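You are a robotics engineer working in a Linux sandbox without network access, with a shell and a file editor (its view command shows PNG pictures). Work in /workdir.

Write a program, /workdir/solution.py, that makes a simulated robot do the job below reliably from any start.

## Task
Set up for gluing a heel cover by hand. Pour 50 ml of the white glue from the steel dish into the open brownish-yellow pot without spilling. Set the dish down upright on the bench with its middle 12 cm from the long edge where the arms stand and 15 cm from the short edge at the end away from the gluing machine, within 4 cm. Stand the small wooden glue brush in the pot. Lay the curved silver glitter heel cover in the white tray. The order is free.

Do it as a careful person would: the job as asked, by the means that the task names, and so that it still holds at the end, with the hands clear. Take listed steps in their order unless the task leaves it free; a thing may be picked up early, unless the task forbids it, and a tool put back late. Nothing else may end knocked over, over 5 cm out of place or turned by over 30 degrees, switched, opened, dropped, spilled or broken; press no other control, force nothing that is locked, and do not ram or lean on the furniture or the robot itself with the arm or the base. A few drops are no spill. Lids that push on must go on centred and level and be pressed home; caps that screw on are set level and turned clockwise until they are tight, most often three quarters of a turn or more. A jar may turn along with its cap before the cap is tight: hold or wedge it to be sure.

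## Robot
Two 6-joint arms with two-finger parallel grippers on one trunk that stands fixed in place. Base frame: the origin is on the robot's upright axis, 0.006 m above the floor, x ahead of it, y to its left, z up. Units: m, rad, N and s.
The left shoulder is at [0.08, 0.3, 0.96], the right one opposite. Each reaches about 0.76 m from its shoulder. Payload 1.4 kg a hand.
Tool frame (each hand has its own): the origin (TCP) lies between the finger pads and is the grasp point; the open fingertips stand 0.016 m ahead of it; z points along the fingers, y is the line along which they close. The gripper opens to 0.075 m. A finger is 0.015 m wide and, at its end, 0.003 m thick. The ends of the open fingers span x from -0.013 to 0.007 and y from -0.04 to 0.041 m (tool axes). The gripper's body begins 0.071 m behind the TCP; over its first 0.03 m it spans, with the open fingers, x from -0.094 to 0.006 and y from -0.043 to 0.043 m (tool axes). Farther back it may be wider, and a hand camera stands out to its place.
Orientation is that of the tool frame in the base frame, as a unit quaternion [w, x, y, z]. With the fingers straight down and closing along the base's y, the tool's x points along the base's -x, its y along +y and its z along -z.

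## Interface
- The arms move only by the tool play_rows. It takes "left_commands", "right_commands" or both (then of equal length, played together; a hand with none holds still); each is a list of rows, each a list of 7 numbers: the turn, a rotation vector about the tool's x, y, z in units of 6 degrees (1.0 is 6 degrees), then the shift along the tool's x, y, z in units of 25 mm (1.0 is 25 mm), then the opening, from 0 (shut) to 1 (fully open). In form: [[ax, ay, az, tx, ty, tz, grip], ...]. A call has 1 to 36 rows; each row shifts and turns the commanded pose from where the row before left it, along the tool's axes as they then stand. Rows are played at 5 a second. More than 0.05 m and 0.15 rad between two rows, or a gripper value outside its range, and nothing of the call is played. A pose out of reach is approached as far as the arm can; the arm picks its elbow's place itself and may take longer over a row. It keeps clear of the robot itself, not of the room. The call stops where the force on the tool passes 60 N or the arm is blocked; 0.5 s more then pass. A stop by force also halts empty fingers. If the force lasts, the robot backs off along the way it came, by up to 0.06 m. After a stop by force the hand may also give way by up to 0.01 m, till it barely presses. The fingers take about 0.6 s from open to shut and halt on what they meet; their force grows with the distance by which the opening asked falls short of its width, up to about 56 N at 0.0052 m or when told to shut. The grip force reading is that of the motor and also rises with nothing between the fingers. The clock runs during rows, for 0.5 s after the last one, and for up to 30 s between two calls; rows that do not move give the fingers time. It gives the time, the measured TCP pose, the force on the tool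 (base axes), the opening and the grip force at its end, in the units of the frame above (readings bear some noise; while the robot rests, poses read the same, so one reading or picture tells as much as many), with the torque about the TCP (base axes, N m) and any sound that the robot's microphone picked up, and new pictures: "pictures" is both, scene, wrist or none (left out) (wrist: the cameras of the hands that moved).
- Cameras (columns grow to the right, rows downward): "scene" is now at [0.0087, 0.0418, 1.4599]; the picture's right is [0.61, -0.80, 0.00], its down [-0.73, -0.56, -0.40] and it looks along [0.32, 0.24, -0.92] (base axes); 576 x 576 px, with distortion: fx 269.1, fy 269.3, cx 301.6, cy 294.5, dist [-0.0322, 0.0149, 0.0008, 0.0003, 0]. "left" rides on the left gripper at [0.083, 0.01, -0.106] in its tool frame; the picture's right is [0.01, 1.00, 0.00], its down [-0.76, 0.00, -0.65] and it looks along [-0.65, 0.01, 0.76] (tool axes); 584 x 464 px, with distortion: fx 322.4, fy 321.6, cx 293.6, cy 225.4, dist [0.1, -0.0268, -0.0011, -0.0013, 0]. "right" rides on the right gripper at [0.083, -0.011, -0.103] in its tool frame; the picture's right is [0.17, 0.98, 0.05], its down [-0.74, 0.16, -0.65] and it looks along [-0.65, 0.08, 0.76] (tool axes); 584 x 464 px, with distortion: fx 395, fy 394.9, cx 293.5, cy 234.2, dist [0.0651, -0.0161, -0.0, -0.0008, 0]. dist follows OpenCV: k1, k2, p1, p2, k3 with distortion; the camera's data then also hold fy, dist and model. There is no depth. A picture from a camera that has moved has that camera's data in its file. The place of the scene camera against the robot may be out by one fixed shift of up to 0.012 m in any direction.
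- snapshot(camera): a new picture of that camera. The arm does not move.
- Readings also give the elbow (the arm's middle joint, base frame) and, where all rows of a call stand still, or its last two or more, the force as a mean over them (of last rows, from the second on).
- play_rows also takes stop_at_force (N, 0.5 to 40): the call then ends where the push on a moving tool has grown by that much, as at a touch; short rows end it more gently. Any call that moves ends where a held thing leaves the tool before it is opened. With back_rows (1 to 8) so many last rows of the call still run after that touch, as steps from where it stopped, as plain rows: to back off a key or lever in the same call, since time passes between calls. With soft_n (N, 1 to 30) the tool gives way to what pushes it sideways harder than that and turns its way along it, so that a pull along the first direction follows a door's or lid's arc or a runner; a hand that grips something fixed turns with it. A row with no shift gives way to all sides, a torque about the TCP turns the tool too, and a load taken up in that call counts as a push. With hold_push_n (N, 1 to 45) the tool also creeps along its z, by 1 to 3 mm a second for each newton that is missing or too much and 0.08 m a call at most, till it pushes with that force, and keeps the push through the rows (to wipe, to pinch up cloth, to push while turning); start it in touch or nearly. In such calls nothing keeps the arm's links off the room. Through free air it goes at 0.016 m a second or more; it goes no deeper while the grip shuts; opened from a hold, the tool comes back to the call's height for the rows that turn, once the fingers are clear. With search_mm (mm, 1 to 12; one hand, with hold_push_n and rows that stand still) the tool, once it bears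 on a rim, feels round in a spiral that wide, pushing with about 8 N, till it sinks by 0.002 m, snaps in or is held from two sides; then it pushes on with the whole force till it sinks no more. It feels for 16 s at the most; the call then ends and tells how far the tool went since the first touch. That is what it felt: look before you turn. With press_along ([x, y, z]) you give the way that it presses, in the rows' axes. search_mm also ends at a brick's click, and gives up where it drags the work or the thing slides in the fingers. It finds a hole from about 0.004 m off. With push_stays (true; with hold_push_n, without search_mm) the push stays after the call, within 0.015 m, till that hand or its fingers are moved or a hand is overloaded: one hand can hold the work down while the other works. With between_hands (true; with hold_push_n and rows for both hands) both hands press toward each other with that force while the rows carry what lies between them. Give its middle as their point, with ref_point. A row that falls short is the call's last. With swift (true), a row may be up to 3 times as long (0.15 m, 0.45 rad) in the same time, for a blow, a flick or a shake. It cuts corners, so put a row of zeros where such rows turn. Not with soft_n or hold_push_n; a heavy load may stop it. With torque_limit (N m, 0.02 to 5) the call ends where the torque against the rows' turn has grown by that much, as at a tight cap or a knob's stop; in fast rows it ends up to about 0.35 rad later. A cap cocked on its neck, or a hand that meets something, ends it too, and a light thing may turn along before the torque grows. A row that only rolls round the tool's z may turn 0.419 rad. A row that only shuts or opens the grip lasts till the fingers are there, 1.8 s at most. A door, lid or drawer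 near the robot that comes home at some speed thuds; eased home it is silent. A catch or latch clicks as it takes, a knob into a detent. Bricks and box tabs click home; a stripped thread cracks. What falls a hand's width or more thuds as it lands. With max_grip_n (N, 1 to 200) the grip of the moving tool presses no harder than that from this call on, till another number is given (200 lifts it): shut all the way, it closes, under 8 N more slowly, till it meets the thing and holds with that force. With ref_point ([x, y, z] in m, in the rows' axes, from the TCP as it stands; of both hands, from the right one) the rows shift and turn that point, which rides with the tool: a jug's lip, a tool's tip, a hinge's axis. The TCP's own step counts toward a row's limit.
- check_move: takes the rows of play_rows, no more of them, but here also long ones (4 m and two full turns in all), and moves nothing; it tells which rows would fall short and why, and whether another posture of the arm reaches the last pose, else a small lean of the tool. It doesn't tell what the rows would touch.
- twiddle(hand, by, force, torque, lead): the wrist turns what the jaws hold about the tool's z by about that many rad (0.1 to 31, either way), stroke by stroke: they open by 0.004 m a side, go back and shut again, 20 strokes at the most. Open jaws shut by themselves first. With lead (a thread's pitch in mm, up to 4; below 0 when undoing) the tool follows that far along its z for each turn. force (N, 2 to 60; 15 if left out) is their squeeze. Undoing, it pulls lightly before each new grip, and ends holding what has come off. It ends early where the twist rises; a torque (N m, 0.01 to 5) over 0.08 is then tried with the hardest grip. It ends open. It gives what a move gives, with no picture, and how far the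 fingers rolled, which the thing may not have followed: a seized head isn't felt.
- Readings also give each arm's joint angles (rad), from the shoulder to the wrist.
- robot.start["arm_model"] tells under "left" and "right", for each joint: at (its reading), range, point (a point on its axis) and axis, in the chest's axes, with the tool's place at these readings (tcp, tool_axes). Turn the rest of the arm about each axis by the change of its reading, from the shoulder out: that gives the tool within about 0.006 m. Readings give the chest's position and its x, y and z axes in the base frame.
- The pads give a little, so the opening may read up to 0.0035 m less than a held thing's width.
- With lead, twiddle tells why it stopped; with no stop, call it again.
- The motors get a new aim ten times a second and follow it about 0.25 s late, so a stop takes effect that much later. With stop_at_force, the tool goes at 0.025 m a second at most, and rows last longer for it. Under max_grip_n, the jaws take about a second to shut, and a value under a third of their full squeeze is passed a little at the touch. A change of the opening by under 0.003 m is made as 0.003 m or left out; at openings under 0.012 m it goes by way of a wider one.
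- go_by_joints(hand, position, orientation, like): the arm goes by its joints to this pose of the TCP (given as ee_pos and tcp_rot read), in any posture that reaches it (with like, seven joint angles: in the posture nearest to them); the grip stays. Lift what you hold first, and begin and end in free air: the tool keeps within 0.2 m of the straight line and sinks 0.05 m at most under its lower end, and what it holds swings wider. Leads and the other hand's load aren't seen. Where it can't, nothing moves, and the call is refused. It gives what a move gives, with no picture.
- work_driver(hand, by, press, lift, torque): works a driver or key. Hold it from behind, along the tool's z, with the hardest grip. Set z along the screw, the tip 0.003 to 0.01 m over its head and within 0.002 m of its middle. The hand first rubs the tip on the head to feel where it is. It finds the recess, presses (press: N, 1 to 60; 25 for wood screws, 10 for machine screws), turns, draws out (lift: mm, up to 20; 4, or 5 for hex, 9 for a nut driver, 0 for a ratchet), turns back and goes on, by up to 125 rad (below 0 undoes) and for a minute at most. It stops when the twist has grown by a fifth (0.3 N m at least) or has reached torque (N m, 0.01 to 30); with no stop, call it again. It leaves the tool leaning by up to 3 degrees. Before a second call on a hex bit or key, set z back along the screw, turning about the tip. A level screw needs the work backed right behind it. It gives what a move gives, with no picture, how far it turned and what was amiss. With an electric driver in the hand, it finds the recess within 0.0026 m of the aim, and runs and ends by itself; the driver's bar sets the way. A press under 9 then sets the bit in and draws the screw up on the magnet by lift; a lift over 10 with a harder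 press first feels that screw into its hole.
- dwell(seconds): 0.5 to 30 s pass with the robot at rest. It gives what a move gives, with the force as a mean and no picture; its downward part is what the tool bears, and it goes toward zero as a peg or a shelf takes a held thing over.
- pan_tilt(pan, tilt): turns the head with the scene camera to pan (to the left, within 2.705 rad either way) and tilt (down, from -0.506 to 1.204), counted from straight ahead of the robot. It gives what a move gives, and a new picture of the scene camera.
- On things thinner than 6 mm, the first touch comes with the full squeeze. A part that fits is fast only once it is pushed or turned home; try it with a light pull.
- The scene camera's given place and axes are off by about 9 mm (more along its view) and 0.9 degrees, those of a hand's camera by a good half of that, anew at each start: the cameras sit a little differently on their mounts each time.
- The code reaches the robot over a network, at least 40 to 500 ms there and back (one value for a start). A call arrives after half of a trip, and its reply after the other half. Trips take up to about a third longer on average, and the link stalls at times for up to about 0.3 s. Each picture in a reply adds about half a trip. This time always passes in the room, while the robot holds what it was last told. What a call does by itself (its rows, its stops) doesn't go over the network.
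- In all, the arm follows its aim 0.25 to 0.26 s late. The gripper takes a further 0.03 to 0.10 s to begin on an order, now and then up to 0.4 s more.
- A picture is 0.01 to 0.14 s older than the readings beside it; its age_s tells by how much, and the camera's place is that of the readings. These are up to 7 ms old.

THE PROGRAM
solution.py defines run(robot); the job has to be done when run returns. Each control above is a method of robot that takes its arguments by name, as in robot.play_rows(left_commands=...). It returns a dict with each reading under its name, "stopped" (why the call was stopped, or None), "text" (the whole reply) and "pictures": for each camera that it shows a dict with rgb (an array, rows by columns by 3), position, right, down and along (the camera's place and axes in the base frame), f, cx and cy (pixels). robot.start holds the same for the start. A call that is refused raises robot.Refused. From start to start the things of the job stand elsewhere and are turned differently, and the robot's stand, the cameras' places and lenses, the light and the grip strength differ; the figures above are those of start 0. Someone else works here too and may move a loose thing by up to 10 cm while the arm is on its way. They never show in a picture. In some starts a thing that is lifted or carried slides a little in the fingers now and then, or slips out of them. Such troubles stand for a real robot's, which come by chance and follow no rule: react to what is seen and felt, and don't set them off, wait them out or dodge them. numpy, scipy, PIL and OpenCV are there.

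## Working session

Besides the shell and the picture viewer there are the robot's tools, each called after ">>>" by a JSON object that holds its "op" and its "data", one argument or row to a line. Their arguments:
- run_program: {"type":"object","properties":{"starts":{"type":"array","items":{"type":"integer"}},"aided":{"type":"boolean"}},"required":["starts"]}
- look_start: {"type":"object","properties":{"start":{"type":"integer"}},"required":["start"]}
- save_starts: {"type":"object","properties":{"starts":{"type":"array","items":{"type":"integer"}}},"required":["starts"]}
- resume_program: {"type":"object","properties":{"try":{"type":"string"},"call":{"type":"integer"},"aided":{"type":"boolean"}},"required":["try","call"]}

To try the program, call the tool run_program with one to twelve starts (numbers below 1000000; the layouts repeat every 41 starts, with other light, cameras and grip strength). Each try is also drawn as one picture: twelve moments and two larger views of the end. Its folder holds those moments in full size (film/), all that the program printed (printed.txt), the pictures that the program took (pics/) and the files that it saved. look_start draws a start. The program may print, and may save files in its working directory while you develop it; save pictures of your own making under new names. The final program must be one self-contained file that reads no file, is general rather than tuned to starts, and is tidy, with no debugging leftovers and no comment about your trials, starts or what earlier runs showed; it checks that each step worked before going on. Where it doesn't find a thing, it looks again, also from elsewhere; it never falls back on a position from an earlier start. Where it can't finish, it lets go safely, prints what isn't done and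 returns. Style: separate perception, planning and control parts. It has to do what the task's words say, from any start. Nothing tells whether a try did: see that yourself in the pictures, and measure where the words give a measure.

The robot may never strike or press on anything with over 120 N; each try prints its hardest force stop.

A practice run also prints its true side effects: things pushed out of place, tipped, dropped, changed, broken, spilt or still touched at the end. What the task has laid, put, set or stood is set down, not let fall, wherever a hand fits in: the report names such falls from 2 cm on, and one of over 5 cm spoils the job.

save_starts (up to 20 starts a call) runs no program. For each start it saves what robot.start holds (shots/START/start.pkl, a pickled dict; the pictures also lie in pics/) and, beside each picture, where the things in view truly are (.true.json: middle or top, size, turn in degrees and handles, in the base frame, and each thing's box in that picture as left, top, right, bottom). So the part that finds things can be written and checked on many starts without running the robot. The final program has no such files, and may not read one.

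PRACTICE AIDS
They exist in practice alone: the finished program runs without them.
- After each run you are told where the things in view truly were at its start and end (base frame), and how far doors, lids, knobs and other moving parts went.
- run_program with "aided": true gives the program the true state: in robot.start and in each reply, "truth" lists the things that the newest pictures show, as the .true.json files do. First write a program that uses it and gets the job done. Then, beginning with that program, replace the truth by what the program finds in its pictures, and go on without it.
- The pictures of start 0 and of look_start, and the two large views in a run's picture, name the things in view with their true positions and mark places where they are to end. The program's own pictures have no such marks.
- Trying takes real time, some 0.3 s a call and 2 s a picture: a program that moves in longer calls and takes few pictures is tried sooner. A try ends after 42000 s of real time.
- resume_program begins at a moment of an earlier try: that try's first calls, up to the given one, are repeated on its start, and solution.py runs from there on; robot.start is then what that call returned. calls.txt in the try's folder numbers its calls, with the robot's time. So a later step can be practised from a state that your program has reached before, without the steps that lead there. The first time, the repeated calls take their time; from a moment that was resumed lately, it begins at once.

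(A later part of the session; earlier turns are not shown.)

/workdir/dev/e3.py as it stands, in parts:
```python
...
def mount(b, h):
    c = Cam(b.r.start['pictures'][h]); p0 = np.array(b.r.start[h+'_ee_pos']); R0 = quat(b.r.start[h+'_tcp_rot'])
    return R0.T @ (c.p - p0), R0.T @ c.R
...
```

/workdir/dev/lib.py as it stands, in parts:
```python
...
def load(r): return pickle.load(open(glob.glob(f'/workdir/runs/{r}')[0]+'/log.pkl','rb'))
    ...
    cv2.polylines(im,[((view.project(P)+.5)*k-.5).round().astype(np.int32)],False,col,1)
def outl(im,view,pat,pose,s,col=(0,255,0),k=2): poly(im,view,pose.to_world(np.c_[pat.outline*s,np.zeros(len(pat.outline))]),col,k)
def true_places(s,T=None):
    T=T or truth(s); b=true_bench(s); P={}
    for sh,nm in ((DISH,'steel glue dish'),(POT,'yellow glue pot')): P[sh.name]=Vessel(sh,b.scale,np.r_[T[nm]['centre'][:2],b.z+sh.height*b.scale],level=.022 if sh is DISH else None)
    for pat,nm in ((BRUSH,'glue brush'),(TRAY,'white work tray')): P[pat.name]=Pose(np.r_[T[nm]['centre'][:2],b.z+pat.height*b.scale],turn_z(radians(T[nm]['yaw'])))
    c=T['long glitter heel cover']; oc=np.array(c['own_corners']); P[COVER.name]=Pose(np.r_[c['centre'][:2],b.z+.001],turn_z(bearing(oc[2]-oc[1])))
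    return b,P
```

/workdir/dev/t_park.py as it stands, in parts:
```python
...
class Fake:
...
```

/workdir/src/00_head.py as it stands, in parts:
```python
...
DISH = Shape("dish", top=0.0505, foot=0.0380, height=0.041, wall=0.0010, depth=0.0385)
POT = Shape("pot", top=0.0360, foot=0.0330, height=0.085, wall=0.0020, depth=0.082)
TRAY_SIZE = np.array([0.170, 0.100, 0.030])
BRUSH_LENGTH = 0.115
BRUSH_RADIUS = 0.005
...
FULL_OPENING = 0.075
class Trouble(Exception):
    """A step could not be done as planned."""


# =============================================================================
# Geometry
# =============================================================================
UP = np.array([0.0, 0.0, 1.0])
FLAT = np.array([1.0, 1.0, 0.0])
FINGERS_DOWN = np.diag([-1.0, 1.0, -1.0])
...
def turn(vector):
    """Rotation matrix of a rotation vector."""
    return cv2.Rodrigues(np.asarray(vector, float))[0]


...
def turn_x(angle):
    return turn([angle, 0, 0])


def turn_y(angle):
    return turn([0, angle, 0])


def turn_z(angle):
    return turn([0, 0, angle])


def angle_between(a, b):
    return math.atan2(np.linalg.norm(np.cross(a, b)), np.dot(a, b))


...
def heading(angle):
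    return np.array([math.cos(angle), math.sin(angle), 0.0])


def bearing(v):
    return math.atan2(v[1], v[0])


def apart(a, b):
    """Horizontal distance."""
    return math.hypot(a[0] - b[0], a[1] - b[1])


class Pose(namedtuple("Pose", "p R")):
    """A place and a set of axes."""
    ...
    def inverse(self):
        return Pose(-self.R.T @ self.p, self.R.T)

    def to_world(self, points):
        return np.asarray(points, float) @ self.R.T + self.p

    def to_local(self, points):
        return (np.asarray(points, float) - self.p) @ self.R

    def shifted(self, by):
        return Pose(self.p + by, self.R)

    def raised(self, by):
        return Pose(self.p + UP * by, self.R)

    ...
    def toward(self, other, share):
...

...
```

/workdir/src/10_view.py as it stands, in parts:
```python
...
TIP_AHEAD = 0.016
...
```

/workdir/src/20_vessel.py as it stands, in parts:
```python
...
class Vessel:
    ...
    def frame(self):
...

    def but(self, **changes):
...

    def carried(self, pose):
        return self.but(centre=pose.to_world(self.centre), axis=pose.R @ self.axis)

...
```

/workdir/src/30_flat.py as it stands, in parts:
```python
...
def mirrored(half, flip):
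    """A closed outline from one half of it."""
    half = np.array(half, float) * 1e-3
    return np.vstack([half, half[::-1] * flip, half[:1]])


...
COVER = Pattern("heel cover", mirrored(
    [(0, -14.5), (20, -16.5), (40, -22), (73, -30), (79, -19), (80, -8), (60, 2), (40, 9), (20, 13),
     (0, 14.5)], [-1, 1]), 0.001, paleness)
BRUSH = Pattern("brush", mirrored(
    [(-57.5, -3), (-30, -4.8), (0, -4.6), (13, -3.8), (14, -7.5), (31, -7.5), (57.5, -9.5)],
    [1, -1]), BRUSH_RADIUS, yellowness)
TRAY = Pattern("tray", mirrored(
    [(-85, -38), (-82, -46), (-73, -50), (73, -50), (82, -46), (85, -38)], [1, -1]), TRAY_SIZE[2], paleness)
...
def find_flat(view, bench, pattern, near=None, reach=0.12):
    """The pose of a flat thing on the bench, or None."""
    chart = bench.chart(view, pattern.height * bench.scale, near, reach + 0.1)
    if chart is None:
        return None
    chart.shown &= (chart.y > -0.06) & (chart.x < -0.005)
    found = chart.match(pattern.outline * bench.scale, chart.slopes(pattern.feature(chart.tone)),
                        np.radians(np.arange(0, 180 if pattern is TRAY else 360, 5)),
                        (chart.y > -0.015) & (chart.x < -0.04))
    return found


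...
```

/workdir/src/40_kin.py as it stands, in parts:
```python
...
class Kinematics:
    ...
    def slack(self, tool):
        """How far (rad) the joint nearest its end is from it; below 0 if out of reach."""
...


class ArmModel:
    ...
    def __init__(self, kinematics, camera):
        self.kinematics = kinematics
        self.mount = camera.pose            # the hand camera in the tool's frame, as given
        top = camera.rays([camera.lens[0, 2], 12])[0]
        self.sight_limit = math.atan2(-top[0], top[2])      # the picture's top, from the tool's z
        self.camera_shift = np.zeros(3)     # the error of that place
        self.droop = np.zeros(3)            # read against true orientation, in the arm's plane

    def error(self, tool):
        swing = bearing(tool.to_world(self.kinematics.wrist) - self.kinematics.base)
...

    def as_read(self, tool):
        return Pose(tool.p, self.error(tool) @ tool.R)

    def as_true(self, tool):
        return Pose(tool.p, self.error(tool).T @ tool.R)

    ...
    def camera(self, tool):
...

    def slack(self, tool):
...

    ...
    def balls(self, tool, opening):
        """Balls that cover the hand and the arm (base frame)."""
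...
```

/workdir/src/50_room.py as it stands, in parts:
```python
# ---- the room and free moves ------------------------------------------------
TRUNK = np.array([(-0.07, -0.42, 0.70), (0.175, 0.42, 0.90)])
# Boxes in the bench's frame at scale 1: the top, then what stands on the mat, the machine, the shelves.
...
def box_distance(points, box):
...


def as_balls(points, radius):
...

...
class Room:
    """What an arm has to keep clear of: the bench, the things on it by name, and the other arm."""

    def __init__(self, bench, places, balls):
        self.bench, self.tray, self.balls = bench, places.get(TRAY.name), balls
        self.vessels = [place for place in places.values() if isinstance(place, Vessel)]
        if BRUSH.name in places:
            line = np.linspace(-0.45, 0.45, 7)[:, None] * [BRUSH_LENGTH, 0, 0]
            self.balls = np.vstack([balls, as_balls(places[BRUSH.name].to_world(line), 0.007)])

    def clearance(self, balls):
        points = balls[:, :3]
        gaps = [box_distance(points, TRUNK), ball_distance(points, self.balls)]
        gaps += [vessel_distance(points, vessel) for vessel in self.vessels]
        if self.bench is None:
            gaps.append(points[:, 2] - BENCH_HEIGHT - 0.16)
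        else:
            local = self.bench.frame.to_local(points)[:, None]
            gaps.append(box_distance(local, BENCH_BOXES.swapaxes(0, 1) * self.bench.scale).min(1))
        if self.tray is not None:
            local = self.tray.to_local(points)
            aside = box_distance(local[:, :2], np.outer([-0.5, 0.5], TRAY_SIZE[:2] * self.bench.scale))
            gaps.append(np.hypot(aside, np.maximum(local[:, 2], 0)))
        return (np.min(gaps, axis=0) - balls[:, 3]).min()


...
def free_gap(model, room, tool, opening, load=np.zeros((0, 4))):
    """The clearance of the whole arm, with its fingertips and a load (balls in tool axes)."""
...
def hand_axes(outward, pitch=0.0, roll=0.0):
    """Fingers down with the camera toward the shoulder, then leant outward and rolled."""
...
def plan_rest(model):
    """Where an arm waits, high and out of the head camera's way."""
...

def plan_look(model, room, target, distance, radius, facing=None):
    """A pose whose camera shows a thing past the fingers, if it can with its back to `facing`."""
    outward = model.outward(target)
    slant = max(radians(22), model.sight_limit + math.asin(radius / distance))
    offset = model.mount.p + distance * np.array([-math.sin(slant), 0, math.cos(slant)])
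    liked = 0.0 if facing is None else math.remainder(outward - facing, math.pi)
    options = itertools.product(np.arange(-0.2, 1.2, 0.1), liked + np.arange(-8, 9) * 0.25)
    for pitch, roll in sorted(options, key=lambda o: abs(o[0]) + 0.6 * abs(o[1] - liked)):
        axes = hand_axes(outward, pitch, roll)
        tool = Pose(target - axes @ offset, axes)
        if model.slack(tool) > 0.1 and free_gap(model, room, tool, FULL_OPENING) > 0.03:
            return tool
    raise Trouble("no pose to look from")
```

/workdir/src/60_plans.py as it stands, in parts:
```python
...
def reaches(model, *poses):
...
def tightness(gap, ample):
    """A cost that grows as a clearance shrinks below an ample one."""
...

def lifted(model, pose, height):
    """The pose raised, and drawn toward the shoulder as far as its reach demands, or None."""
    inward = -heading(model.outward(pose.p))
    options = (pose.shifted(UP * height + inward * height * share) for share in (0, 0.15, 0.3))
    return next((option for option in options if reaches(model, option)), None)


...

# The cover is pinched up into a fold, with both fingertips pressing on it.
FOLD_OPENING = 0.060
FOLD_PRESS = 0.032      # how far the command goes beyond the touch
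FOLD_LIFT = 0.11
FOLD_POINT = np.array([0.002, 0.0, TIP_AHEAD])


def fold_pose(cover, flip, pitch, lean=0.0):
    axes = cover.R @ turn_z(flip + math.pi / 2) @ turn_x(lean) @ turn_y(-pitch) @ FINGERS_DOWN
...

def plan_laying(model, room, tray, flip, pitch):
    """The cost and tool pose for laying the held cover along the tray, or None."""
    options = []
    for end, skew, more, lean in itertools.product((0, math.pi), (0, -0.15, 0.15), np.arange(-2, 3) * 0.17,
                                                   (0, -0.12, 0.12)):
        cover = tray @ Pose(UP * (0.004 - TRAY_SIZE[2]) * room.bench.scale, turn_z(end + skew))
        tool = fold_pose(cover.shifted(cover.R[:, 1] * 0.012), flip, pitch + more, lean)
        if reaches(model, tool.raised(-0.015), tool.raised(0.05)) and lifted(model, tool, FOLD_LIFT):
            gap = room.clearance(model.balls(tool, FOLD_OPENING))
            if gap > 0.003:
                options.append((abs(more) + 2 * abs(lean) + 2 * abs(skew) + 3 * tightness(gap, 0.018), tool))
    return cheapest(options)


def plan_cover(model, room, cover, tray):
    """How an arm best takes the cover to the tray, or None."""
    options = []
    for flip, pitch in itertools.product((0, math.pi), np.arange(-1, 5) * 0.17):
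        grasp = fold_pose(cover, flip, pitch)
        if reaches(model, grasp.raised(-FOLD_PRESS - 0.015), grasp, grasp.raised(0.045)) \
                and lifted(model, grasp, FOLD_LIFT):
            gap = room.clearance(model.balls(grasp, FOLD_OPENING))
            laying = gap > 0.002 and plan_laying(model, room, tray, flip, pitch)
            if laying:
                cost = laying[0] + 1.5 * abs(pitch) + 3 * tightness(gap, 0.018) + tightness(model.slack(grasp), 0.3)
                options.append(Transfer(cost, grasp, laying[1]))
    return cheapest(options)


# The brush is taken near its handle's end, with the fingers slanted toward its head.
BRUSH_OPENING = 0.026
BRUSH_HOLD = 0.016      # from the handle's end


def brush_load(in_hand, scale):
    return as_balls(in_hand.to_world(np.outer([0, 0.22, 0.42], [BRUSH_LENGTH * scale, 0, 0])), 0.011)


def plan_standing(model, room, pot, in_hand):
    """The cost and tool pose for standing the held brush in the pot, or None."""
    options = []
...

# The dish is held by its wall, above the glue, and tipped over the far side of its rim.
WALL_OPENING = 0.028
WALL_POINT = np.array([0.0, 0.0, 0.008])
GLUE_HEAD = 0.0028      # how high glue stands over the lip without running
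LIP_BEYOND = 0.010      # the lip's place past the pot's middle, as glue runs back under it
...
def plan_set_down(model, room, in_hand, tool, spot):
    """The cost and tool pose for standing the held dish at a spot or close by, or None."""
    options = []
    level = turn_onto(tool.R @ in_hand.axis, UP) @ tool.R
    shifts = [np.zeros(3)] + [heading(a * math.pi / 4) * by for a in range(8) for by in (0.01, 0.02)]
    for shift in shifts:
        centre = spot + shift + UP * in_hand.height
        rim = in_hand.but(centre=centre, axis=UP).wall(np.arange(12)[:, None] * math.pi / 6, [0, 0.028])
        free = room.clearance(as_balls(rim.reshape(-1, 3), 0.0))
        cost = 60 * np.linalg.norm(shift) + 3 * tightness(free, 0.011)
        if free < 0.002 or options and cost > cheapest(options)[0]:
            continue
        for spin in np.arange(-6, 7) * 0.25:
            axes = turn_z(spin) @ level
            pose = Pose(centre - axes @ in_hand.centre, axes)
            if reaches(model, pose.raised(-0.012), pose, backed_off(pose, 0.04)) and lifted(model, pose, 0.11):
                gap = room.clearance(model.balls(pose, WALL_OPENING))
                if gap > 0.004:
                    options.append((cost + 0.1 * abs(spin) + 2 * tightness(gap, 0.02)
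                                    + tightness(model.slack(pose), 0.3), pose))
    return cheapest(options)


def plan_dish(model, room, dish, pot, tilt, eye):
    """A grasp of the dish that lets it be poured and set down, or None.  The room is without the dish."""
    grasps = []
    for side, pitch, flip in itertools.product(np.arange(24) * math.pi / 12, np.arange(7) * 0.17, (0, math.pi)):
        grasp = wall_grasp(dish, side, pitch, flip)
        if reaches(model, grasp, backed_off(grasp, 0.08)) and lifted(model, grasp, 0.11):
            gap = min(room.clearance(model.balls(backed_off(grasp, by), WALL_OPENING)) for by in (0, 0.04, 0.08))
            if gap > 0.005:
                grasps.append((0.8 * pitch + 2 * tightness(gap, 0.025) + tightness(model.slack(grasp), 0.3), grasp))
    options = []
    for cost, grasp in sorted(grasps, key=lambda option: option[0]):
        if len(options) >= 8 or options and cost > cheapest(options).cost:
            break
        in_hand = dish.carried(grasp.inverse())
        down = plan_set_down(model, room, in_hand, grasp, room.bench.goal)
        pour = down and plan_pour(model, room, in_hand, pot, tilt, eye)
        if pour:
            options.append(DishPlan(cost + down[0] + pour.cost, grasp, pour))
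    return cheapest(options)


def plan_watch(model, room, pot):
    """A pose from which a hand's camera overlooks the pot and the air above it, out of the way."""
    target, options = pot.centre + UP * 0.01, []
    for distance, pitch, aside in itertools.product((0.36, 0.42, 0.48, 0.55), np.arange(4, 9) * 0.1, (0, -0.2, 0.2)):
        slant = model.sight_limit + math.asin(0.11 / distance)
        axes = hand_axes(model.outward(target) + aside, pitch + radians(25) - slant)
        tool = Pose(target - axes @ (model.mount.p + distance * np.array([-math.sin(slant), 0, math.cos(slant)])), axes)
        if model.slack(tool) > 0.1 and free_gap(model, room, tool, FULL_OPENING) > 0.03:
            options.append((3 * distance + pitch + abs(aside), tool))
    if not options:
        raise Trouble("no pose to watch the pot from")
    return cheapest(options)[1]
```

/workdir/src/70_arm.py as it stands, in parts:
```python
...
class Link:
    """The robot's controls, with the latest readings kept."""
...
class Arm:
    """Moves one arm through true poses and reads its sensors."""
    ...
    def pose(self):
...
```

```bash
cd /workdir && python - <<'E'
import re
def sub(path, old, new, count=1):
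    s=open(path).read(); assert old in s,(path,old); open(path,'w').write(s.replace(old,new,count))
def between(path, a, b, new):
    s=open(path).read(); i=s.index(a); j=s.index(b,i) if b else len(s); open(path,'w').write(s[:i]+new+s[j:])
open('dev/ed.py','w').write('''
def sub(path, old, new, count=1):
    path='/workdir/'+path; s=open(path).read(); assert old in s,(path,old); open(path,'w').write(s.replace(old,new,count))
def between(path, a, b, new):
    path='/workdir/'+path; s=open(path).read(); i=s.index(a); j=s.index(b,i) if b else len(s); open(path,'w').write(s[:i]+new+s[j:])
''')
sub('src/00_head.py','''    """A step could not be done as planned."""
''','''    """A step could not be done as planned."""


class Moved(Trouble):
    """A thing is no longer where the plan has it."""
''')
sub('src/30_flat.py','return np.vstack([half, half[::-1] * flip, half[:1]])','return tuple(map(tuple, np.vstack([half, half[::-1] * flip, half[:1]])))')
sub('src/30_flat.py','pattern.outline * bench.scale','np.multiply(pattern.outline, bench.scale)')
sub('src/20_vessel.py','''    def carried(self, pose):''','''    def shifted(self, by):
        return self.but(centre=self.centre + by)

    def carried(self, pose):''')
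sub('src/40_kin.py','''in the arm's plane
''','''in the arm's plane
        self.offset = np.zeros(3)           # true against read position
''')
sub('src/40_kin.py','return Pose(tool.p, self.error(tool) @ tool.R)','return Pose(tool.p - self.offset, self.error(tool.shifted(-self.offset)) @ tool.R)')
sub('src/40_kin.py','return Pose(tool.p, self.error(tool).T @ tool.R)','return Pose(tool.p + self.offset, self.error(tool).T @ tool.R)')
sub('src/50_room.py','TRUNK = np.array([(-0.07, -0.42, 0.70), (0.175, 0.42, 0.90)])','TRUNK = np.array([(-0.1, -0.415, 0.85), (0.172, 0.415, 0.895)])      # the plate that bears the arms')
sub('src/50_room.py','places.get(TRAY.name)','places.get(TRAY)'); sub('src/50_room.py','BRUSH.name in','BRUSH in'); sub('src/50_room.py','places[BRUSH.name]','places[BRUSH]')
sub('src/50_room.py','the things on it by name, and','the things on it and')
between('src/50_room.py','def plan_look(',None,'''def plan_look(model, room, target, radius, distance, slope=radians(25)):
    """A pose whose camera shows a thing past the fingers, if it can from so far and so much off plumb."""
    outward, shares = model.outward(target), np.linspace(0.1, 0.7, 7)
    options = itertools.product((0, 0.15, 0.3, 0.6), np.arange(-1, 6) * 0.08, *[np.arange(-7, 9) * math.pi / 8] * 2)
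    for farther, flatter, aside, roll in sorted(options, key=lambda option: np.abs(option) @ [3, 4, 0.4, 0.15]):
        length = distance * (1 + farther)
        slant = max(radians(22), model.sight_limit + math.asin(radius / length))
        sight = hand_axes(outward + aside, slope + flatter, roll)
        eye, axes = target - sight[:, 2] * length, sight @ turn_y(slant)
        tool = Pose(eye - axes @ model.mount.p, axes)
        if model.slack(tool) > 0.12 and free_gap(model, room, tool, FULL_OPENING) > 0.03 \\
                and (box_distance(eye + np.outer(shares, target - eye), TRUNK) > shares * radius).all():
            return tool
    raise Trouble("no pose to look from")


''')
between('src/60_plans.py','def plan_laying(','# The dish is held','''def plan_laying(model, room, tray, flip, pitch):
    """The cost and tool pose for laying the held cover along the tray, or None."""
    options = []
    changes = itertools.product((0, -0.15, 0.15), np.arange(-3, 4) * 0.17, np.arange(-2, 3) * 0.12, (0, -0.01, 0.01))
    for cost, (skew, more, lean, aside) in sorted((np.abs(c) @ [2, 1.2, 3, 30], c) for c in changes):
        if options and cost > cheapest(options)[0]:
            break
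        for end in (0, math.pi):
            cover = tray @ Pose(UP * (0.004 - TRAY_SIZE[2]) * room.bench.scale, turn_z(end + skew))
            tool = fold_pose(cover.shifted(cover.R[:, 1] * (0.010 + aside)), flip, pitch + more, lean)
            if reaches(model, tool.raised(-0.015), tool.raised(0.05)) and lifted(model, room, tool, FOLD_LIFT):
                gap = room.clearance(model.balls(tool, FOLD_OPENING))
                if gap > 0.003:
                    options.append((cost + 3 * tightness(gap, 0.015), tool))
    return cheapest(options)


def plan_cover(model, room, cover, tray):
    """How an arm best takes the cover to the tray, or None."""
    options = []
    for pitch, flip in itertools.product((0, 0.17, -0.17, 0.34, -0.34, 0.51, -0.51), (0, math.pi)):
        grasp = fold_pose(cover, flip, pitch)
        gap = room.clearance(model.balls(grasp, FOLD_OPENING))
        cost = 1.5 * abs(pitch) + 3 * tightness(gap, 0.015) + tightness(model.slack(grasp), 0.3)
        if gap < 0.002 or options and cost > cheapest(options).cost:
            continue
        if reaches(model, grasp.raised(-FOLD_PRESS - 0.015), grasp, grasp.raised(0.045)) \\
                and lifted(model, room, grasp, FOLD_LIFT):
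            laying = plan_laying(model, room, tray, flip, pitch)
            if laying:
                options.append(CoverPlan(cost + laying[0], grasp, flip, pitch))
    return cheapest(options)


# The brush is taken near its handle's end, if it can be with the fingers slanted toward its head.
BRUSH_OPENING = 0.026
BRUSH_HOLD = 0.016      # from the handle's end
BRUSH_LIFT = 0.07
REGRASP_COST = 1.0

BrushPlan = namedtuple("BrushPlan", "cost grasp stopover")      # with a stopover it is laid down and taken anew


def brush_load(in_hand, scale):
    return as_balls(in_hand.to_world(np.outer([-0.4, 0, 0.22, 0.42], [BRUSH_LENGTH * scale, 0, 0])), 0.011)


def brush_hold(scale, flip, slant, from_end=BRUSH_HOLD):
    """The tool's pose in the frame of the brush."""
    axes = turn_y(-slant) @ turn_z(flip) @ FINGERS_DOWN
    tips = [from_end - BRUSH_LENGTH * scale / 2, 0, -BRUSH_RADIUS]
    return Pose(tips - axes @ [0.001 - 0.006 * axes[2, 0], 0, TIP_AHEAD], axes)


def plan_standing(model, room, pot, in_hand):
    """The cost and tool pose for standing the held brush in the pot, or None."""
    options = []
    floor = pot.centre - UP * POT.depth * pot.scale
    slants = [(0.0, 0.0)] + list(itertools.product((0.15, 0.28), np.arange(8) * math.pi / 4))
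    for drop, (slant, side), spin in itertools.product((0.002, 0.009), slants, np.arange(18) * math.pi / 9):
        cost = 40 * drop + abs(slant - 0.15)
        if options and cost > cheapest(options)[0]:
            continue
        axes = turn(heading(side) * slant) @ turn_z(spin) @ turn_y(math.pi / 2)
        middle = floor + UP * (drop - axes[2, 0] * BRUSH_LENGTH * pot.scale / 2) - axes[:, 0] * FLAT * 0.02
        tool = Pose(middle, axes) @ in_hand.inverse()
        if reaches(model, tool, tool.raised(pot.height + 0.025)):
            gap = room.clearance(model.balls(tool, BRUSH_OPENING))
            if gap > 0.002:
                options.append((cost + 3 * tightness(gap, 0.014) + tightness(model.slack(tool), 0.3), tool))
    return cheapest(options)


def cost_at_brush(model, room, tool):
    """What it costs to have the fingers round the lying brush; infinite if they can't be."""
    if not (reaches(model, tool.raised(0.04), tool.raised(-0.015)) and lifted(model, room, tool, BRUSH_LIFT)):
        return math.inf
    gap = min(room.clearance(model.balls(tool.raised(z), BRUSH_OPENING)) for z in (0, 0.04))
    return 3 * tightness(gap, 0.012) if gap > 0.002 else math.inf


def plan_stopover(model, room, brush, holds):
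    """How to lay the brush where one of the holds, given with their costs, can be had, or None."""
    bench, options = room.bench, []
    grasps = []
    for from_end, flip, slant, lean in itertools.product((0.05, 0.02), (0, math.pi), np.arange(-4, 5) * 0.2,
                                                         np.arange(-3, 4) * 0.13):
        grasp = brush @ Pose(np.zeros(3), turn_x(lean)) @ brush_hold(bench.scale, flip, slant, from_end)
        grasps.append((cost_at_brush(model, room, grasp) + 2 * abs(lean) + 0.3 * abs(slant), grasp))
    grasps = [option for option in sorted(grasps, key=lambda option: option[0]) if option[0] < math.inf]
    for x, y, way in itertools.product(np.arange(-0.6, -0.25, 0.05), (0.07, 0.11, 0.15), np.arange(-4, 5) * 0.4):
        spot = bench.frame.to_world([x, y, BRUSH_RADIUS])
        laid = Pose(spot, turn_z(model.outward(spot) + way))
        if room.clearance(brush_load(laid.raised(0.026), bench.scale)) < 0.018:
            continue
        onward = min(cost + cost_at_brush(model, room, laid @ hold) for cost, hold in holds)
        for cost, grasp in grasps[:8]:
            cost += onward + apart(spot, brush.p) + REGRASP_COST
            if cost < (cheapest(options).cost if options else math.inf):
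                stopover = laid @ brush.inverse() @ grasp
                options.append(BrushPlan(cost + cost_at_brush(model, room, stopover), grasp, stopover))
    return cheapest(options)


def plan_brush(model, room, brush, pot):
    """How to take the brush to the pot, or None.  The room is without the brush."""
    holds, options = [], []
    for flip, slant in itertools.product((0, math.pi), np.arange(-1, 5) * 0.2):
        hold = brush_hold(pot.scale, flip, slant)
        standing = plan_standing(model, room, pot, hold.inverse())
        if standing:
            holds.append((standing[0] + 0.5 * abs(slant - 0.6), hold))
    for (cost, hold), lean in itertools.product(holds, np.arange(-2, 3) * 0.14):
        grasp = brush @ Pose(np.zeros(3), turn_x(lean)) @ hold
        options.append(BrushPlan(cost + 2 * abs(lean) + cost_at_brush(model, room, grasp), grasp, None))
    direct = cheapest(options)
    if holds and (direct is None or direct.cost > cheapest(holds)[0] + REGRASP_COST):
        options.append(plan_stopover(model, room, brush, sorted(holds, key=lambda option: option[0])[:4]))
    return cheapest(options)


''')
between('src/60_plans.py','def lifted(','# The cover is pinched','''def lifted(model, room, pose, height):
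    """The pose raised, and drawn toward the shoulder or off the trunk as far as need be, or None."""
    inward = -heading(model.outward(pose.p))
    for aside in (0, inward * 0.15, inward * 0.3, heading(0) * 0.3, heading(0) * 0.6):
        option = pose.shifted((UP + aside) * height)
        if reaches(model, option) and min(room.clearance(model.balls(pose.toward(option, share), 0.01))
                                          for share in (0.5, 1)) > 0.006:
            return option
    return None


def cheapest(options):
    """The option whose first entry, its cost, is least; None if there is no possible one."""
    return min((option for option in options if option and option[0] < math.inf),
               key=lambda option: option[0], default=None)


''')
sub('src/60_plans.py','''FOLD_POINT = np.array([0.002, 0.0, TIP_AHEAD])
''','''FOLD_POINT = np.array([0.002, 0.0, TIP_AHEAD])

CoverPlan = namedtuple("CoverPlan", "cost grasp flip pitch")
''')
sub('src/60_plans.py','lifted(model, pose, 0.11)','lifted(model, room, pose, DISH_LIFT)')
sub('src/60_plans.py','lifted(model, grasp, 0.11)','lifted(model, room, grasp, DISH_LIFT)')
sub('src/60_plans.py','WALL_OPENING = 0.028\n','WALL_OPENING = 0.028\nDISH_LIFT = 0.11\n')
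between('src/60_plans.py','def plan_watch(',None,'''def plan_watch(model, room, pot):
    """A pose from which a hand's camera looks into the pot and at the air above it."""
    return plan_look(model, room, pot.centre, 0.085, 0.35, radians(33))


''')
sub('dev/lib.py','P[sh.name]','P[sh]'); sub('dev/lib.py','P[pat.name]','P[pat]'); sub('dev/lib.py','P[COVER.name]','P[COVER]'); sub('dev/lib.py','pat.outline*s','np.array(pat.outline)*s')
E
cd dev; cat > t_plan.py <<'E'
from lib import *
from t_park import Fake
from multiprocessing import Pool
what=sys.argv[1]; seed=int(sys.argv[2]) if len(sys.argv)>2 else None
deg=lambda a:int(round(np.degrees(a)))
def one(s):
    r=Fake(pickle.load(open(f'../shots/{s}/start.pkl','rb'))); link=Link(r); h=Arm(link,'right').model; l=Arm(link,'left').model
    b,P=true_places(s); t0=time.process_time(); k=None
    if seed:
        rng=np.random.default_rng(seed*100+s)
        k={'cover':[COVER,TRAY],'brush':[BRUSH,POT],'dish':[DISH,POT]}[what][rng.integers(2)]
        rad={DISH:.055,POT:.04,BRUSH:.05,TRAY:.08,COVER:.05}
        for _ in range(200):
            d=heading(rng.uniform(0,7))*rng.uniform(.05,.1); q=P[k].p+d; y=b.frame.to_local(q)[1]
            if .05<y<.21 and all(apart(q,P[n].p)>rad[k]+rad[n]+.005 for n in P if n!=k): P[k]=P[k].shifted(d); break
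    rest={m:m.balls(plan_rest(m),.075) for m in (h,l)}
    lean=lambda p:deg(angle_between(p.R[:,2],-UP))
    if what=='cover':
        out=[]
        for m,o in ((l,h),(h,l)):
            room=Room(b,P,rest[o]); p=plan_cover(m,room,P[COVER],P[TRAY])
            if p: c,t=plan_laying(m,room,P[TRAY],p.flip,p.pitch); lk=plan_look(m,room,P[TRAY].p,.09,.34)
            out.append(p and f'{p.cost:.2f} pitch {deg(p.pitch)} {deg(math.asin(-t.R[2,0]))} lean {deg(math.asin(t.R[2,1]))} look {lean(lk)}')
        if not any(out): out='NONE',P[TRAY].p,P[COVER].p
    else:
        w=plan_watch(l,Room(b,P,rest[h]),P[POT]); lb=l.balls(w,.075); eye=l.camera(w).p
        if what=='brush':
            P[DISH]=P[DISH].but(centre=b.goal+UP*P[DISH].height); br=P.pop(BRUSH)
            p=plan_brush(h,Room(b,P,lb),br,P[POT]); out=p and f'{p.cost:.2f} {lean(p.grasp)} {"STOP" if p.stopover else ""}' or 'NONE'
        else:
            d=P.pop(DISH); room=Room(b,P,lb); p=plan_dish(h,room,d,P[POT],radians(58),eye)
            out=f"eye {np.linalg.norm(eye-P[POT].p):.2f} {90-deg(angle_between(eye-P[POT].p,UP))} {deg(bearing(eye-P[POT].p))} goal {apart(b.goal,h.kinematics.base):.2f} "
            if p:
                ih=d.carried(p.grasp.inverse()); c,dn=plan_set_down(h,room,ih,p.grasp,b.goal)
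                out+=f"cost {p.cost:.2f} lean {lean(p.grasp)} side {deg(bearing(p.grasp.p-d.p))} pour {p.pour.cost:.2f} {deg(p.pour.bearing)} aside {deg(angle_between(p.pour.lip,ih.p-WALL_POINT))} off {apart(ih.carried(dn).p,b.goal):.2f}"
            else: out+='NONE'
    return f'{s} {k and k.name or ""} {out} {time.process_time()-t0:.1f}s'
with Pool(4) as p: print('\n'.join(p.map(one,range(40))))
E
nproc; export OMP_NUM_THREADS=1; python t_plan.py cover; python t_plan.py brush | paste - - - -; python t_plan.py dish
```

```text
2
0  ['0.00 pitch 0 0 lean 0 look 1', '0.20 pitch 0 10 lean 0 look 28'] 0.1s
1  ['0.00 pitch 0 0 lean 0 look 3', '0.00 pitch 0 0 lean 0 look 9'] 0.1s
2  ['0.00 pitch 0 0 lean 0 look 3', '0.00 pitch 0 0 lean 0 look 19'] 0.1s
3  ['0.51 pitch 19 19 lean 0 look 1', '0.00 pitch 0 0 lean 0 look 18'] 0.1s
4  ['0.26 pitch 10 10 lean 0 look 9', '0.01 pitch 0 0 lean 0 look 18'] 0.1s
5  ['0.58 pitch 10 10 lean 0 look 0', '0.66 pitch 10 29 lean 0 look 18'] 0.3s
6  ['0.81 pitch 19 19 lean 0 look 3', '0.51 pitch 19 19 lean 0 look 18'] 0.1s
7  ['2.27 pitch 10 -19 lean 0 look 11', '3.20 pitch -19 -19 lean 7 look 18'] 12.3s
8  ['1.14 pitch 10 -10 lean 0 look 3', '0.58 pitch 10 10 lean 0 look 3'] 3.1s
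9  ['0.00 pitch 0 0 lean 0 look 2', '0.62 pitch 0 29 lean 0 look 19'] 0.3s
10  ['0.46 pitch 10 0 lean 0 look 1', '0.20 pitch 0 10 lean 0 look 3'] 0.1s
11  ['0.26 pitch 10 10 lean 0 look 3', '0.04 pitch 0 0 lean 0 look 18'] 0.1s
12  ['0.82 pitch 10 0 lean -7 look 0', '0.66 pitch 10 29 lean 0 look 3'] 1.2s
13  ['0.91 pitch 0 29 lean 0 look 5', '0.72 pitch 0 19 lean 0 look 27'] 1.8s
14  ['1.62 pitch 0 -19 lean 0 look 3', '0.87 pitch 10 39 lean 0 look 9'] 8.2s
15  ['0.26 pitch 10 10 lean 0 look 2', '0.26 pitch 10 10 lean 0 look 18'] 0.1s
16  [None, '2.99 pitch 10 0 lean 14 look 9'] 9.5s
17  ['0.26 pitch 10 10 lean 0 look 2', '0.32 pitch 0 10 lean 0 look 26'] 0.1s
18  ['0.51 pitch 19 19 lean 0 look 1', '0.50 pitch 0 10 lean 0 look 26'] 0.1s
19  ['0.71 pitch 19 10 lean 0 look 3', '0.28 pitch 10 10 lean 0 look 3'] 0.1s
20  ['0.03 pitch 0 0 lean 0 look 11', '0.01 pitch 0 0 lean 0 look 18'] 0.1s
21  ['0.26 pitch 10 10 lean 0 look 3', '0.40 pitch 0 0 lean 0 look 20'] 0.2s
22  ['0.00 pitch 0 0 lean 0 look 0', '0.89 pitch 10 39 lean 0 look 33'] 0.5s
23  ['0.46 pitch 10 0 lean 0 look 10', '0.01 pitch 0 0 lean 0 look 18'] 0.1s
24  ['0.26 pitch 10 10 lean 0 look 3', '0.00 pitch 0 0 lean 0 look 18'] 0.1s
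25  ['0.15 pitch 0 0 lean 0 look 9', '0.14 pitch 0 0 lean 0 look 26'] 0.1s
26  ['1.69 pitch 10 -10 lean -7 look 3', '1.23 pitch 10 39 lean -7 look 26'] 3.5s
27  ['0.55 pitch 10 10 lean 0 look 3', '0.76 pitch 10 19 lean 0 look 27'] 0.3s
28  ['0.00 pitch 0 0 lean 0 look 3', '0.72 pitch 0 0 lean -14 look 27'] 0.2s
29  ('NONE', array([0.192 , 0.103 , 0.7633]), array([ 0.362, -0.003,  0.735])) 13.0s
30  ['1.62 pitch 0 -19 lean 0 look 3', '0.61 pitch 0 29 lean 0 look 9'] 6.2s
31  ['0.27 pitch 10 10 lean 0 look 2', '0.06 pitch 0 0 lean 0 look 26'] 0.1s
32  ['1.95 pitch 10 -19 lean 0 look 3', '0.50 pitch 0 19 lean 0 look 10'] 4.9s
33  ['0.26 pitch 10 10 lean 0 look 3', '0.02 pitch 0 0 lean 0 look 26'] 0.1s
34  ['1.02 pitch 10 29 lean -7 look 1', '0.69 pitch 0 29 lean 0 look 11'] 2.0s
35  [None, '1.00 pitch 0 29 lean 0 look 10'] 9.7s
36  ['0.51 pitch 19 19 lean 0 look 3', '0.26 pitch 10 10 lean 0 look 26'] 0.1s
37  ['0.46 pitch 10 0 lean 0 look 19', '0.46 pitch 10 19 lean 0 look 26'] 0.1s
38  ['0.51 pitch 19 19 lean 0 look 3', '0.00 pitch 0 0 lean 0 look 1'] 0.1s
39  ['0.37 pitch 10 10 lean 0 look 0', '0.28 pitch 0 0 lean 0 look 18'] 0.1s
0  eye 0.35 57 141 goal 0.65 cost 1.68 lean 19 side -167 pour 0.84 135 aside 68 off 0.01 1.2s
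1  eye 0.35 57 138 goal 0.57 cost 0.76 lean 17 side 180 pour 0.76 135 aside 67 off 0.00 1.2s
2  eye 0.35 57 141 goal 0.63 cost 0.76 lean 42 side -141 pour 0.22 180 aside 45 off 0.00 4.6s
3  eye 0.35 57 145 goal 0.73 cost 2.02 lean 51 side -127 pour 0.53 165 aside 45 off 0.01 0.9s
4  eye 0.35 57 134 goal 0.59 cost 0.79 lean 42 side -126 pour 0.24 165 aside 45 off 0.00 2.9s
5  eye 0.35 57 147 goal 0.69 cost 2.23 lean 42 side 141 pour 1.48 300 aside 45 off 0.00 1.1s
6  eye 0.35 57 134 goal 0.60 cost 0.48 lean 19 side -152 pour 0.34 150 aside 68 off 0.00 1.0s
7  eye 0.35 57 141 goal 0.64 cost 0.84 lean 42 side -141 pour 0.30 165 aside 45 off 0.00 3.8s
8  eye 0.35 57 140 goal 0.60 cost 0.60 lean 19 side -167 pour 0.47 150 aside 68 off 0.00 1.3s
9  eye 0.35 57 143 goal 0.60 cost 1.02 lean 19 side -167 pour 0.88 135 aside 68 off 0.00 1.2s
10  eye 0.35 57 139 goal 0.61 cost 0.94 lean 19 side -152 pour 0.80 135 aside 68 off 0.00 1.3s
11  eye 0.35 57 143 goal 0.66 cost 2.28 lean 19 side 178 pour 0.87 135 aside 68 off 0.02 1.3s
12  eye 0.35 57 139 goal 0.57 cost 0.56 lean 19 side 178 pour 0.42 165 aside 68 off 0.00 1.3s
13  eye 0.35 57 140 goal 0.62 cost 0.60 lean 19 side -167 pour 0.47 150 aside 68 off 0.00 1.2s
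14  eye 0.35 57 143 goal 0.64 cost 0.83 lean 42 side -96 pour 0.28 165 aside 45 off 0.00 3.6s
15  eye 0.35 57 143 goal 0.67 cost 2.21 lean 26 side -138 pour 0.34 165 aside 68 off 0.02 1.4s
16  eye 0.35 57 138 goal 0.62 cost 0.98 lean 33 side -139 pour 0.57 195 aside 68 off 0.00 3.7s
17  eye 0.35 57 142 goal 0.65 cost 1.73 lean 51 side -82 pour 0.88 150 aside 23 off 0.00 3.4s
18  eye 0.35 57 140 goal 0.61 cost 0.47 lean 17 side 180 pour 0.47 150 aside 67 off 0.00 1.3s
19  eye 0.35 57 138 goal 0.64 cost 0.94 lean 19 side 178 pour 0.76 135 aside 68 off 0.00 1.7s
20  eye 0.35 57 134 goal 0.55 cost 0.55 lean 17 side 180 pour 0.55 135 aside 67 off 0.00 1.0s
21  eye 0.35 57 137 goal 0.61 cost 0.79 lean 19 side -152 pour 0.63 135 aside 68 off 0.00 1.4s
22  eye 0.35 57 123 goal 0.31 cost 0.35 lean 17 side 180 pour 0.35 150 aside 67 off 0.00 1.4s
23  eye 0.35 57 147 goal 0.70 cost 1.64 lean 42 side -171 pour 0.33 150 aside 45 off 0.01 1.6s
24  eye 0.35 57 135 goal 0.61 cost 0.86 lean 42 side -126 pour 0.31 165 aside 45 off 0.00 2.5s
25  eye 0.35 57 144 goal 0.67 cost 3.75 lean 26 side -177 pour 2.21 285 aside 68 off 0.02 1.2s
26  eye 0.35 57 144 goal 0.64 cost 1.30 lean 19 side -167 pour 0.88 135 aside 68 off 0.00 1.0s
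27  eye 0.35 57 145 goal 0.64 cost 0.94 lean 42 side -141 pour 0.40 165 aside 45 off 0.00 6.4s
28  eye 0.35 57 125 goal 0.34 cost 0.34 lean 17 side -150 pour 0.34 150 aside 68 off 0.00 1.3s
29  eye 0.35 57 133 goal 0.60 cost 0.34 lean 17 side -150 pour 0.34 165 aside 67 off 0.00 1.0s
30  eye 0.35 57 143 goal 0.61 cost 0.88 lean 17 side 180 pour 0.88 135 aside 67 off 0.00 1.4s
31  eye 0.35 57 140 goal 0.60 cost 0.48 lean 19 side 178 pour 0.34 165 aside 68 off 0.00 1.3s
32  eye 0.35 57 136 goal 0.54 cost 0.38 lean 17 side 180 pour 0.38 150 aside 67 off 0.00 1.1s
33  eye 0.35 57 141 goal 0.59 cost 0.84 lean 17 side 180 pour 0.84 135 aside 67 off 0.00 1.5s
34  eye 0.35 57 136 goal 0.56 cost 0.38 lean 17 side 180 pour 0.38 150 aside 68 off 0.00 1.0s
35  eye 0.35 57 138 goal 0.58 cost 0.54 lean 17 side -165 pour 0.54 150 aside 67 off 0.00 1.2s
36  eye 0.35 57 135 goal 0.61 cost 0.61 lean 17 side 165 pour 0.61 135 aside 67 off 0.00 1.4s
37  eye 0.35 57 149 goal 0.73 cost 1.87 lean 51 side -127 pour 0.36 150 aside 45 off 0.01 0.7s
38  eye 0.35 57 131 goal 0.61 cost 0.70 lean 33 side -124 pour 0.29 165 aside 45 off 0.00 2.4s
39  eye 0.35 57 132 goal 0.59 cost 0.38 lean 17 side 180 pour 0.38 150 aside 67 off 0.00 1.2smultiprocessing.pool.RemoteTraceback: 
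"""
Traceback (most recent call last):
  File "/workdir/dev/t_plan.py", line 29, in one
    p=plan_brush(h,Room(b,P,lb),br,P[POT]); out=p and f'{p.cost:.2f} {lean(p.grasp)} {"STOP" if p.stopover else ""}' or 'NONE'
  File "/workdir/src/60_plans.py", line 159, in plan_brush
    options.append(plan_stopover(model, room, brush, sorted(holds, key=lambda option: option[0])[:4]))
                   ~~~~~~~~~~~~~^^^^^^^^^^^^^^^^^^^^^^^^^^^^^^^^^^^^^^^^^^^^^^^^^^^^^^^^^^^^^^^^^^^^^
  File "/workdir/src/60_plans.py", line 140, in plan_stopover
    if cost < (cheapest(options).cost if options else math.inf):
               ^^^^^^^^^^^^^^^^^^^^^^
AttributeError: 'NoneType' object has no attribute 'cost'
"""

The above exception was the direct cause of the following exception:

Traceback (most recent call last):
  File "/workdir/dev/t_plan.py", line 38, in <module>
    with Pool(4) as p: print('\n'.join(p.map(one,range(40))))
                                       ~~~~~^^^^^^^^^^^^^^^
AttributeError: 'NoneType' object has no attribute 'cost'
```

```bash
cd /workdir/dev && python - <<'E'
from ed import *
sub('src/60_plans.py','''    bench, options = room.bench, []
    grasps = []
''','''    bench, grasps, best = room.bench, [], None
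''')
sub('src/60_plans.py','''            if cost < (cheapest(options).cost if options else math.inf):
                stopover = laid @ brush.inverse() @ grasp
                options.append(BrushPlan(cost + cost_at_brush(model, room, stopover), grasp, stopover))
    return cheapest(options)''','''            if cost < (best.cost if best else math.inf):
                stopover = laid @ brush.inverse() @ grasp
                best = cheapest([best, BrushPlan(cost + cost_at_brush(model, room, stopover), grasp, stopover)])
    return best''')
sub('src/60_plans.py','''            if reaches(model, tool.raised(-0.015), tool.raised(0.05)) and lifted(model, room, tool, FOLD_LIFT):
                gap = room.clearance(model.balls(tool, FOLD_OPENING))
                if gap > 0.003:''','''            if reaches(model, tool.raised(0.05), tool.raised(-0.015)):
                gap = room.clearance(model.balls(tool, FOLD_OPENING))
                if gap > 0.003 and lifted(model, room, tool, FOLD_LIFT):''')
E
export OMP_NUM_THREADS=1; sed -i 's/Pool(4)/Pool(2)/' t_plan.py; python t_plan.py brush | paste - - - -; python t_plan.py brush 1 | paste - - - -; python t_plan.py dish 1 | grep -E "NONE|cost [3-9]";  python t_plan.py cover 1 | grep NONE
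```

```text
0  0.08 34  0.5s	1  1.10 0 STOP 1.5s	2  NONE 1.5s	3  0.08 34  0.5s
4  1.30 11 STOP 2.9s	5  0.47 35  0.5s	6  0.08 34  0.5s	7  0.24 34  0.5s
8  0.08 34  0.5s	9  0.08 34  0.5s	10  1.15 11 STOP 1.2s	11  0.18 23  0.4s
12  0.08 34  0.4s	13  0.08 34  0.5s	14  1.26 11 STOP 2.2s	15  0.51 0  0.4s
16  0.08 34  0.4s	17  1.11 0 STOP 2.3s	18  0.39 23  0.5s	19  0.08 34  0.5s
20  0.08 34  0.5s	21  0.28 11  0.5s	22  1.13 0 STOP 2.4s	23  0.79 8  0.4s
24  0.28 11  0.4s	25  1.17 11 STOP 1.1s	26  1.15 11 STOP 1.1s	27  0.28 11  0.5s
28  0.79 35  0.7s	29  0.08 34  0.5s	30  1.33 34 STOP 1.3s	31  0.18 23  0.5s
32  0.28 11  0.5s	33  0.38 0  0.4s	34  0.08 34  0.5s	35  0.28 11  0.4s
36  0.18 23  0.4s	37  0.08 34  0.5s	38  1.14 0 STOP 2.5s	39  0.39 35  0.5s
0 pot 0.08 34  0.5s	1 brush 0.29 11  0.5s	2 brush NONE 1.4s	3 pot 0.08 34  0.4s
4 pot 0.08 34  0.5s	5 brush 0.50 23  0.5s	6 pot 0.08 34  0.5s	7 brush 0.24 34  0.5s
8 brush 1.10 0 STOP 1.7s	9 pot 0.08 34  0.5s	10 pot 1.29 23 STOP 1.9s	11 brush 0.56 14  0.4s
12 brush 0.08 34  0.5s	13 brush 0.08 34  0.5s	14 brush 1.16 11 STOP 2.2s	15 pot 0.51 0  0.4s
16 brush 0.08 34  0.5s	17 brush 1.43 34 STOP 2.0s	18 brush 0.79 8  0.4s	19 brush 0.08 34  0.5s
20 brush 0.08 34  0.5s	21 brush 1.09 0 STOP 1.6s	22 pot 1.13 0 STOP 2.3s	23 brush 1.23 23 STOP 0.9s
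24 pot 0.28 11  0.4s	25 brush 1.18 11 STOP 1.0s	26 brush 1.19 11 STOP 1.1s	27 pot 1.10 16  1.9s
28 pot NONE 3.5s	29 pot 1.12 0 STOP 1.5s	30 pot 1.16 11 STOP 1.1s	31 brush 0.51 0  0.4s
32 pot 0.28 11  0.5s	33 pot 0.39 0  0.4s	34 pot 0.08 34  0.5s	35 brush 0.18 23  0.5s
36 pot 0.18 23  0.5s	37 brush 0.18 23  0.5s	38 pot 0.08 34  0.5s	39 brush 0.87 11  0.6s
25 dish eye 0.35 57 144 goal 0.67 cost 3.97 lean 19 side -167 pour 2.16 120 aside 68 off 0.02 1.2s
19 heel cover ('NONE', array([0.336 , 0.035 , 0.7634]), array([ 0.4891, -0.0379,  0.735 ])) 0.0s
29 tray ('NONE', array([0.1857, 0.1977, 0.7633]), array([ 0.362, -0.003,  0.735])) 1.3s
```

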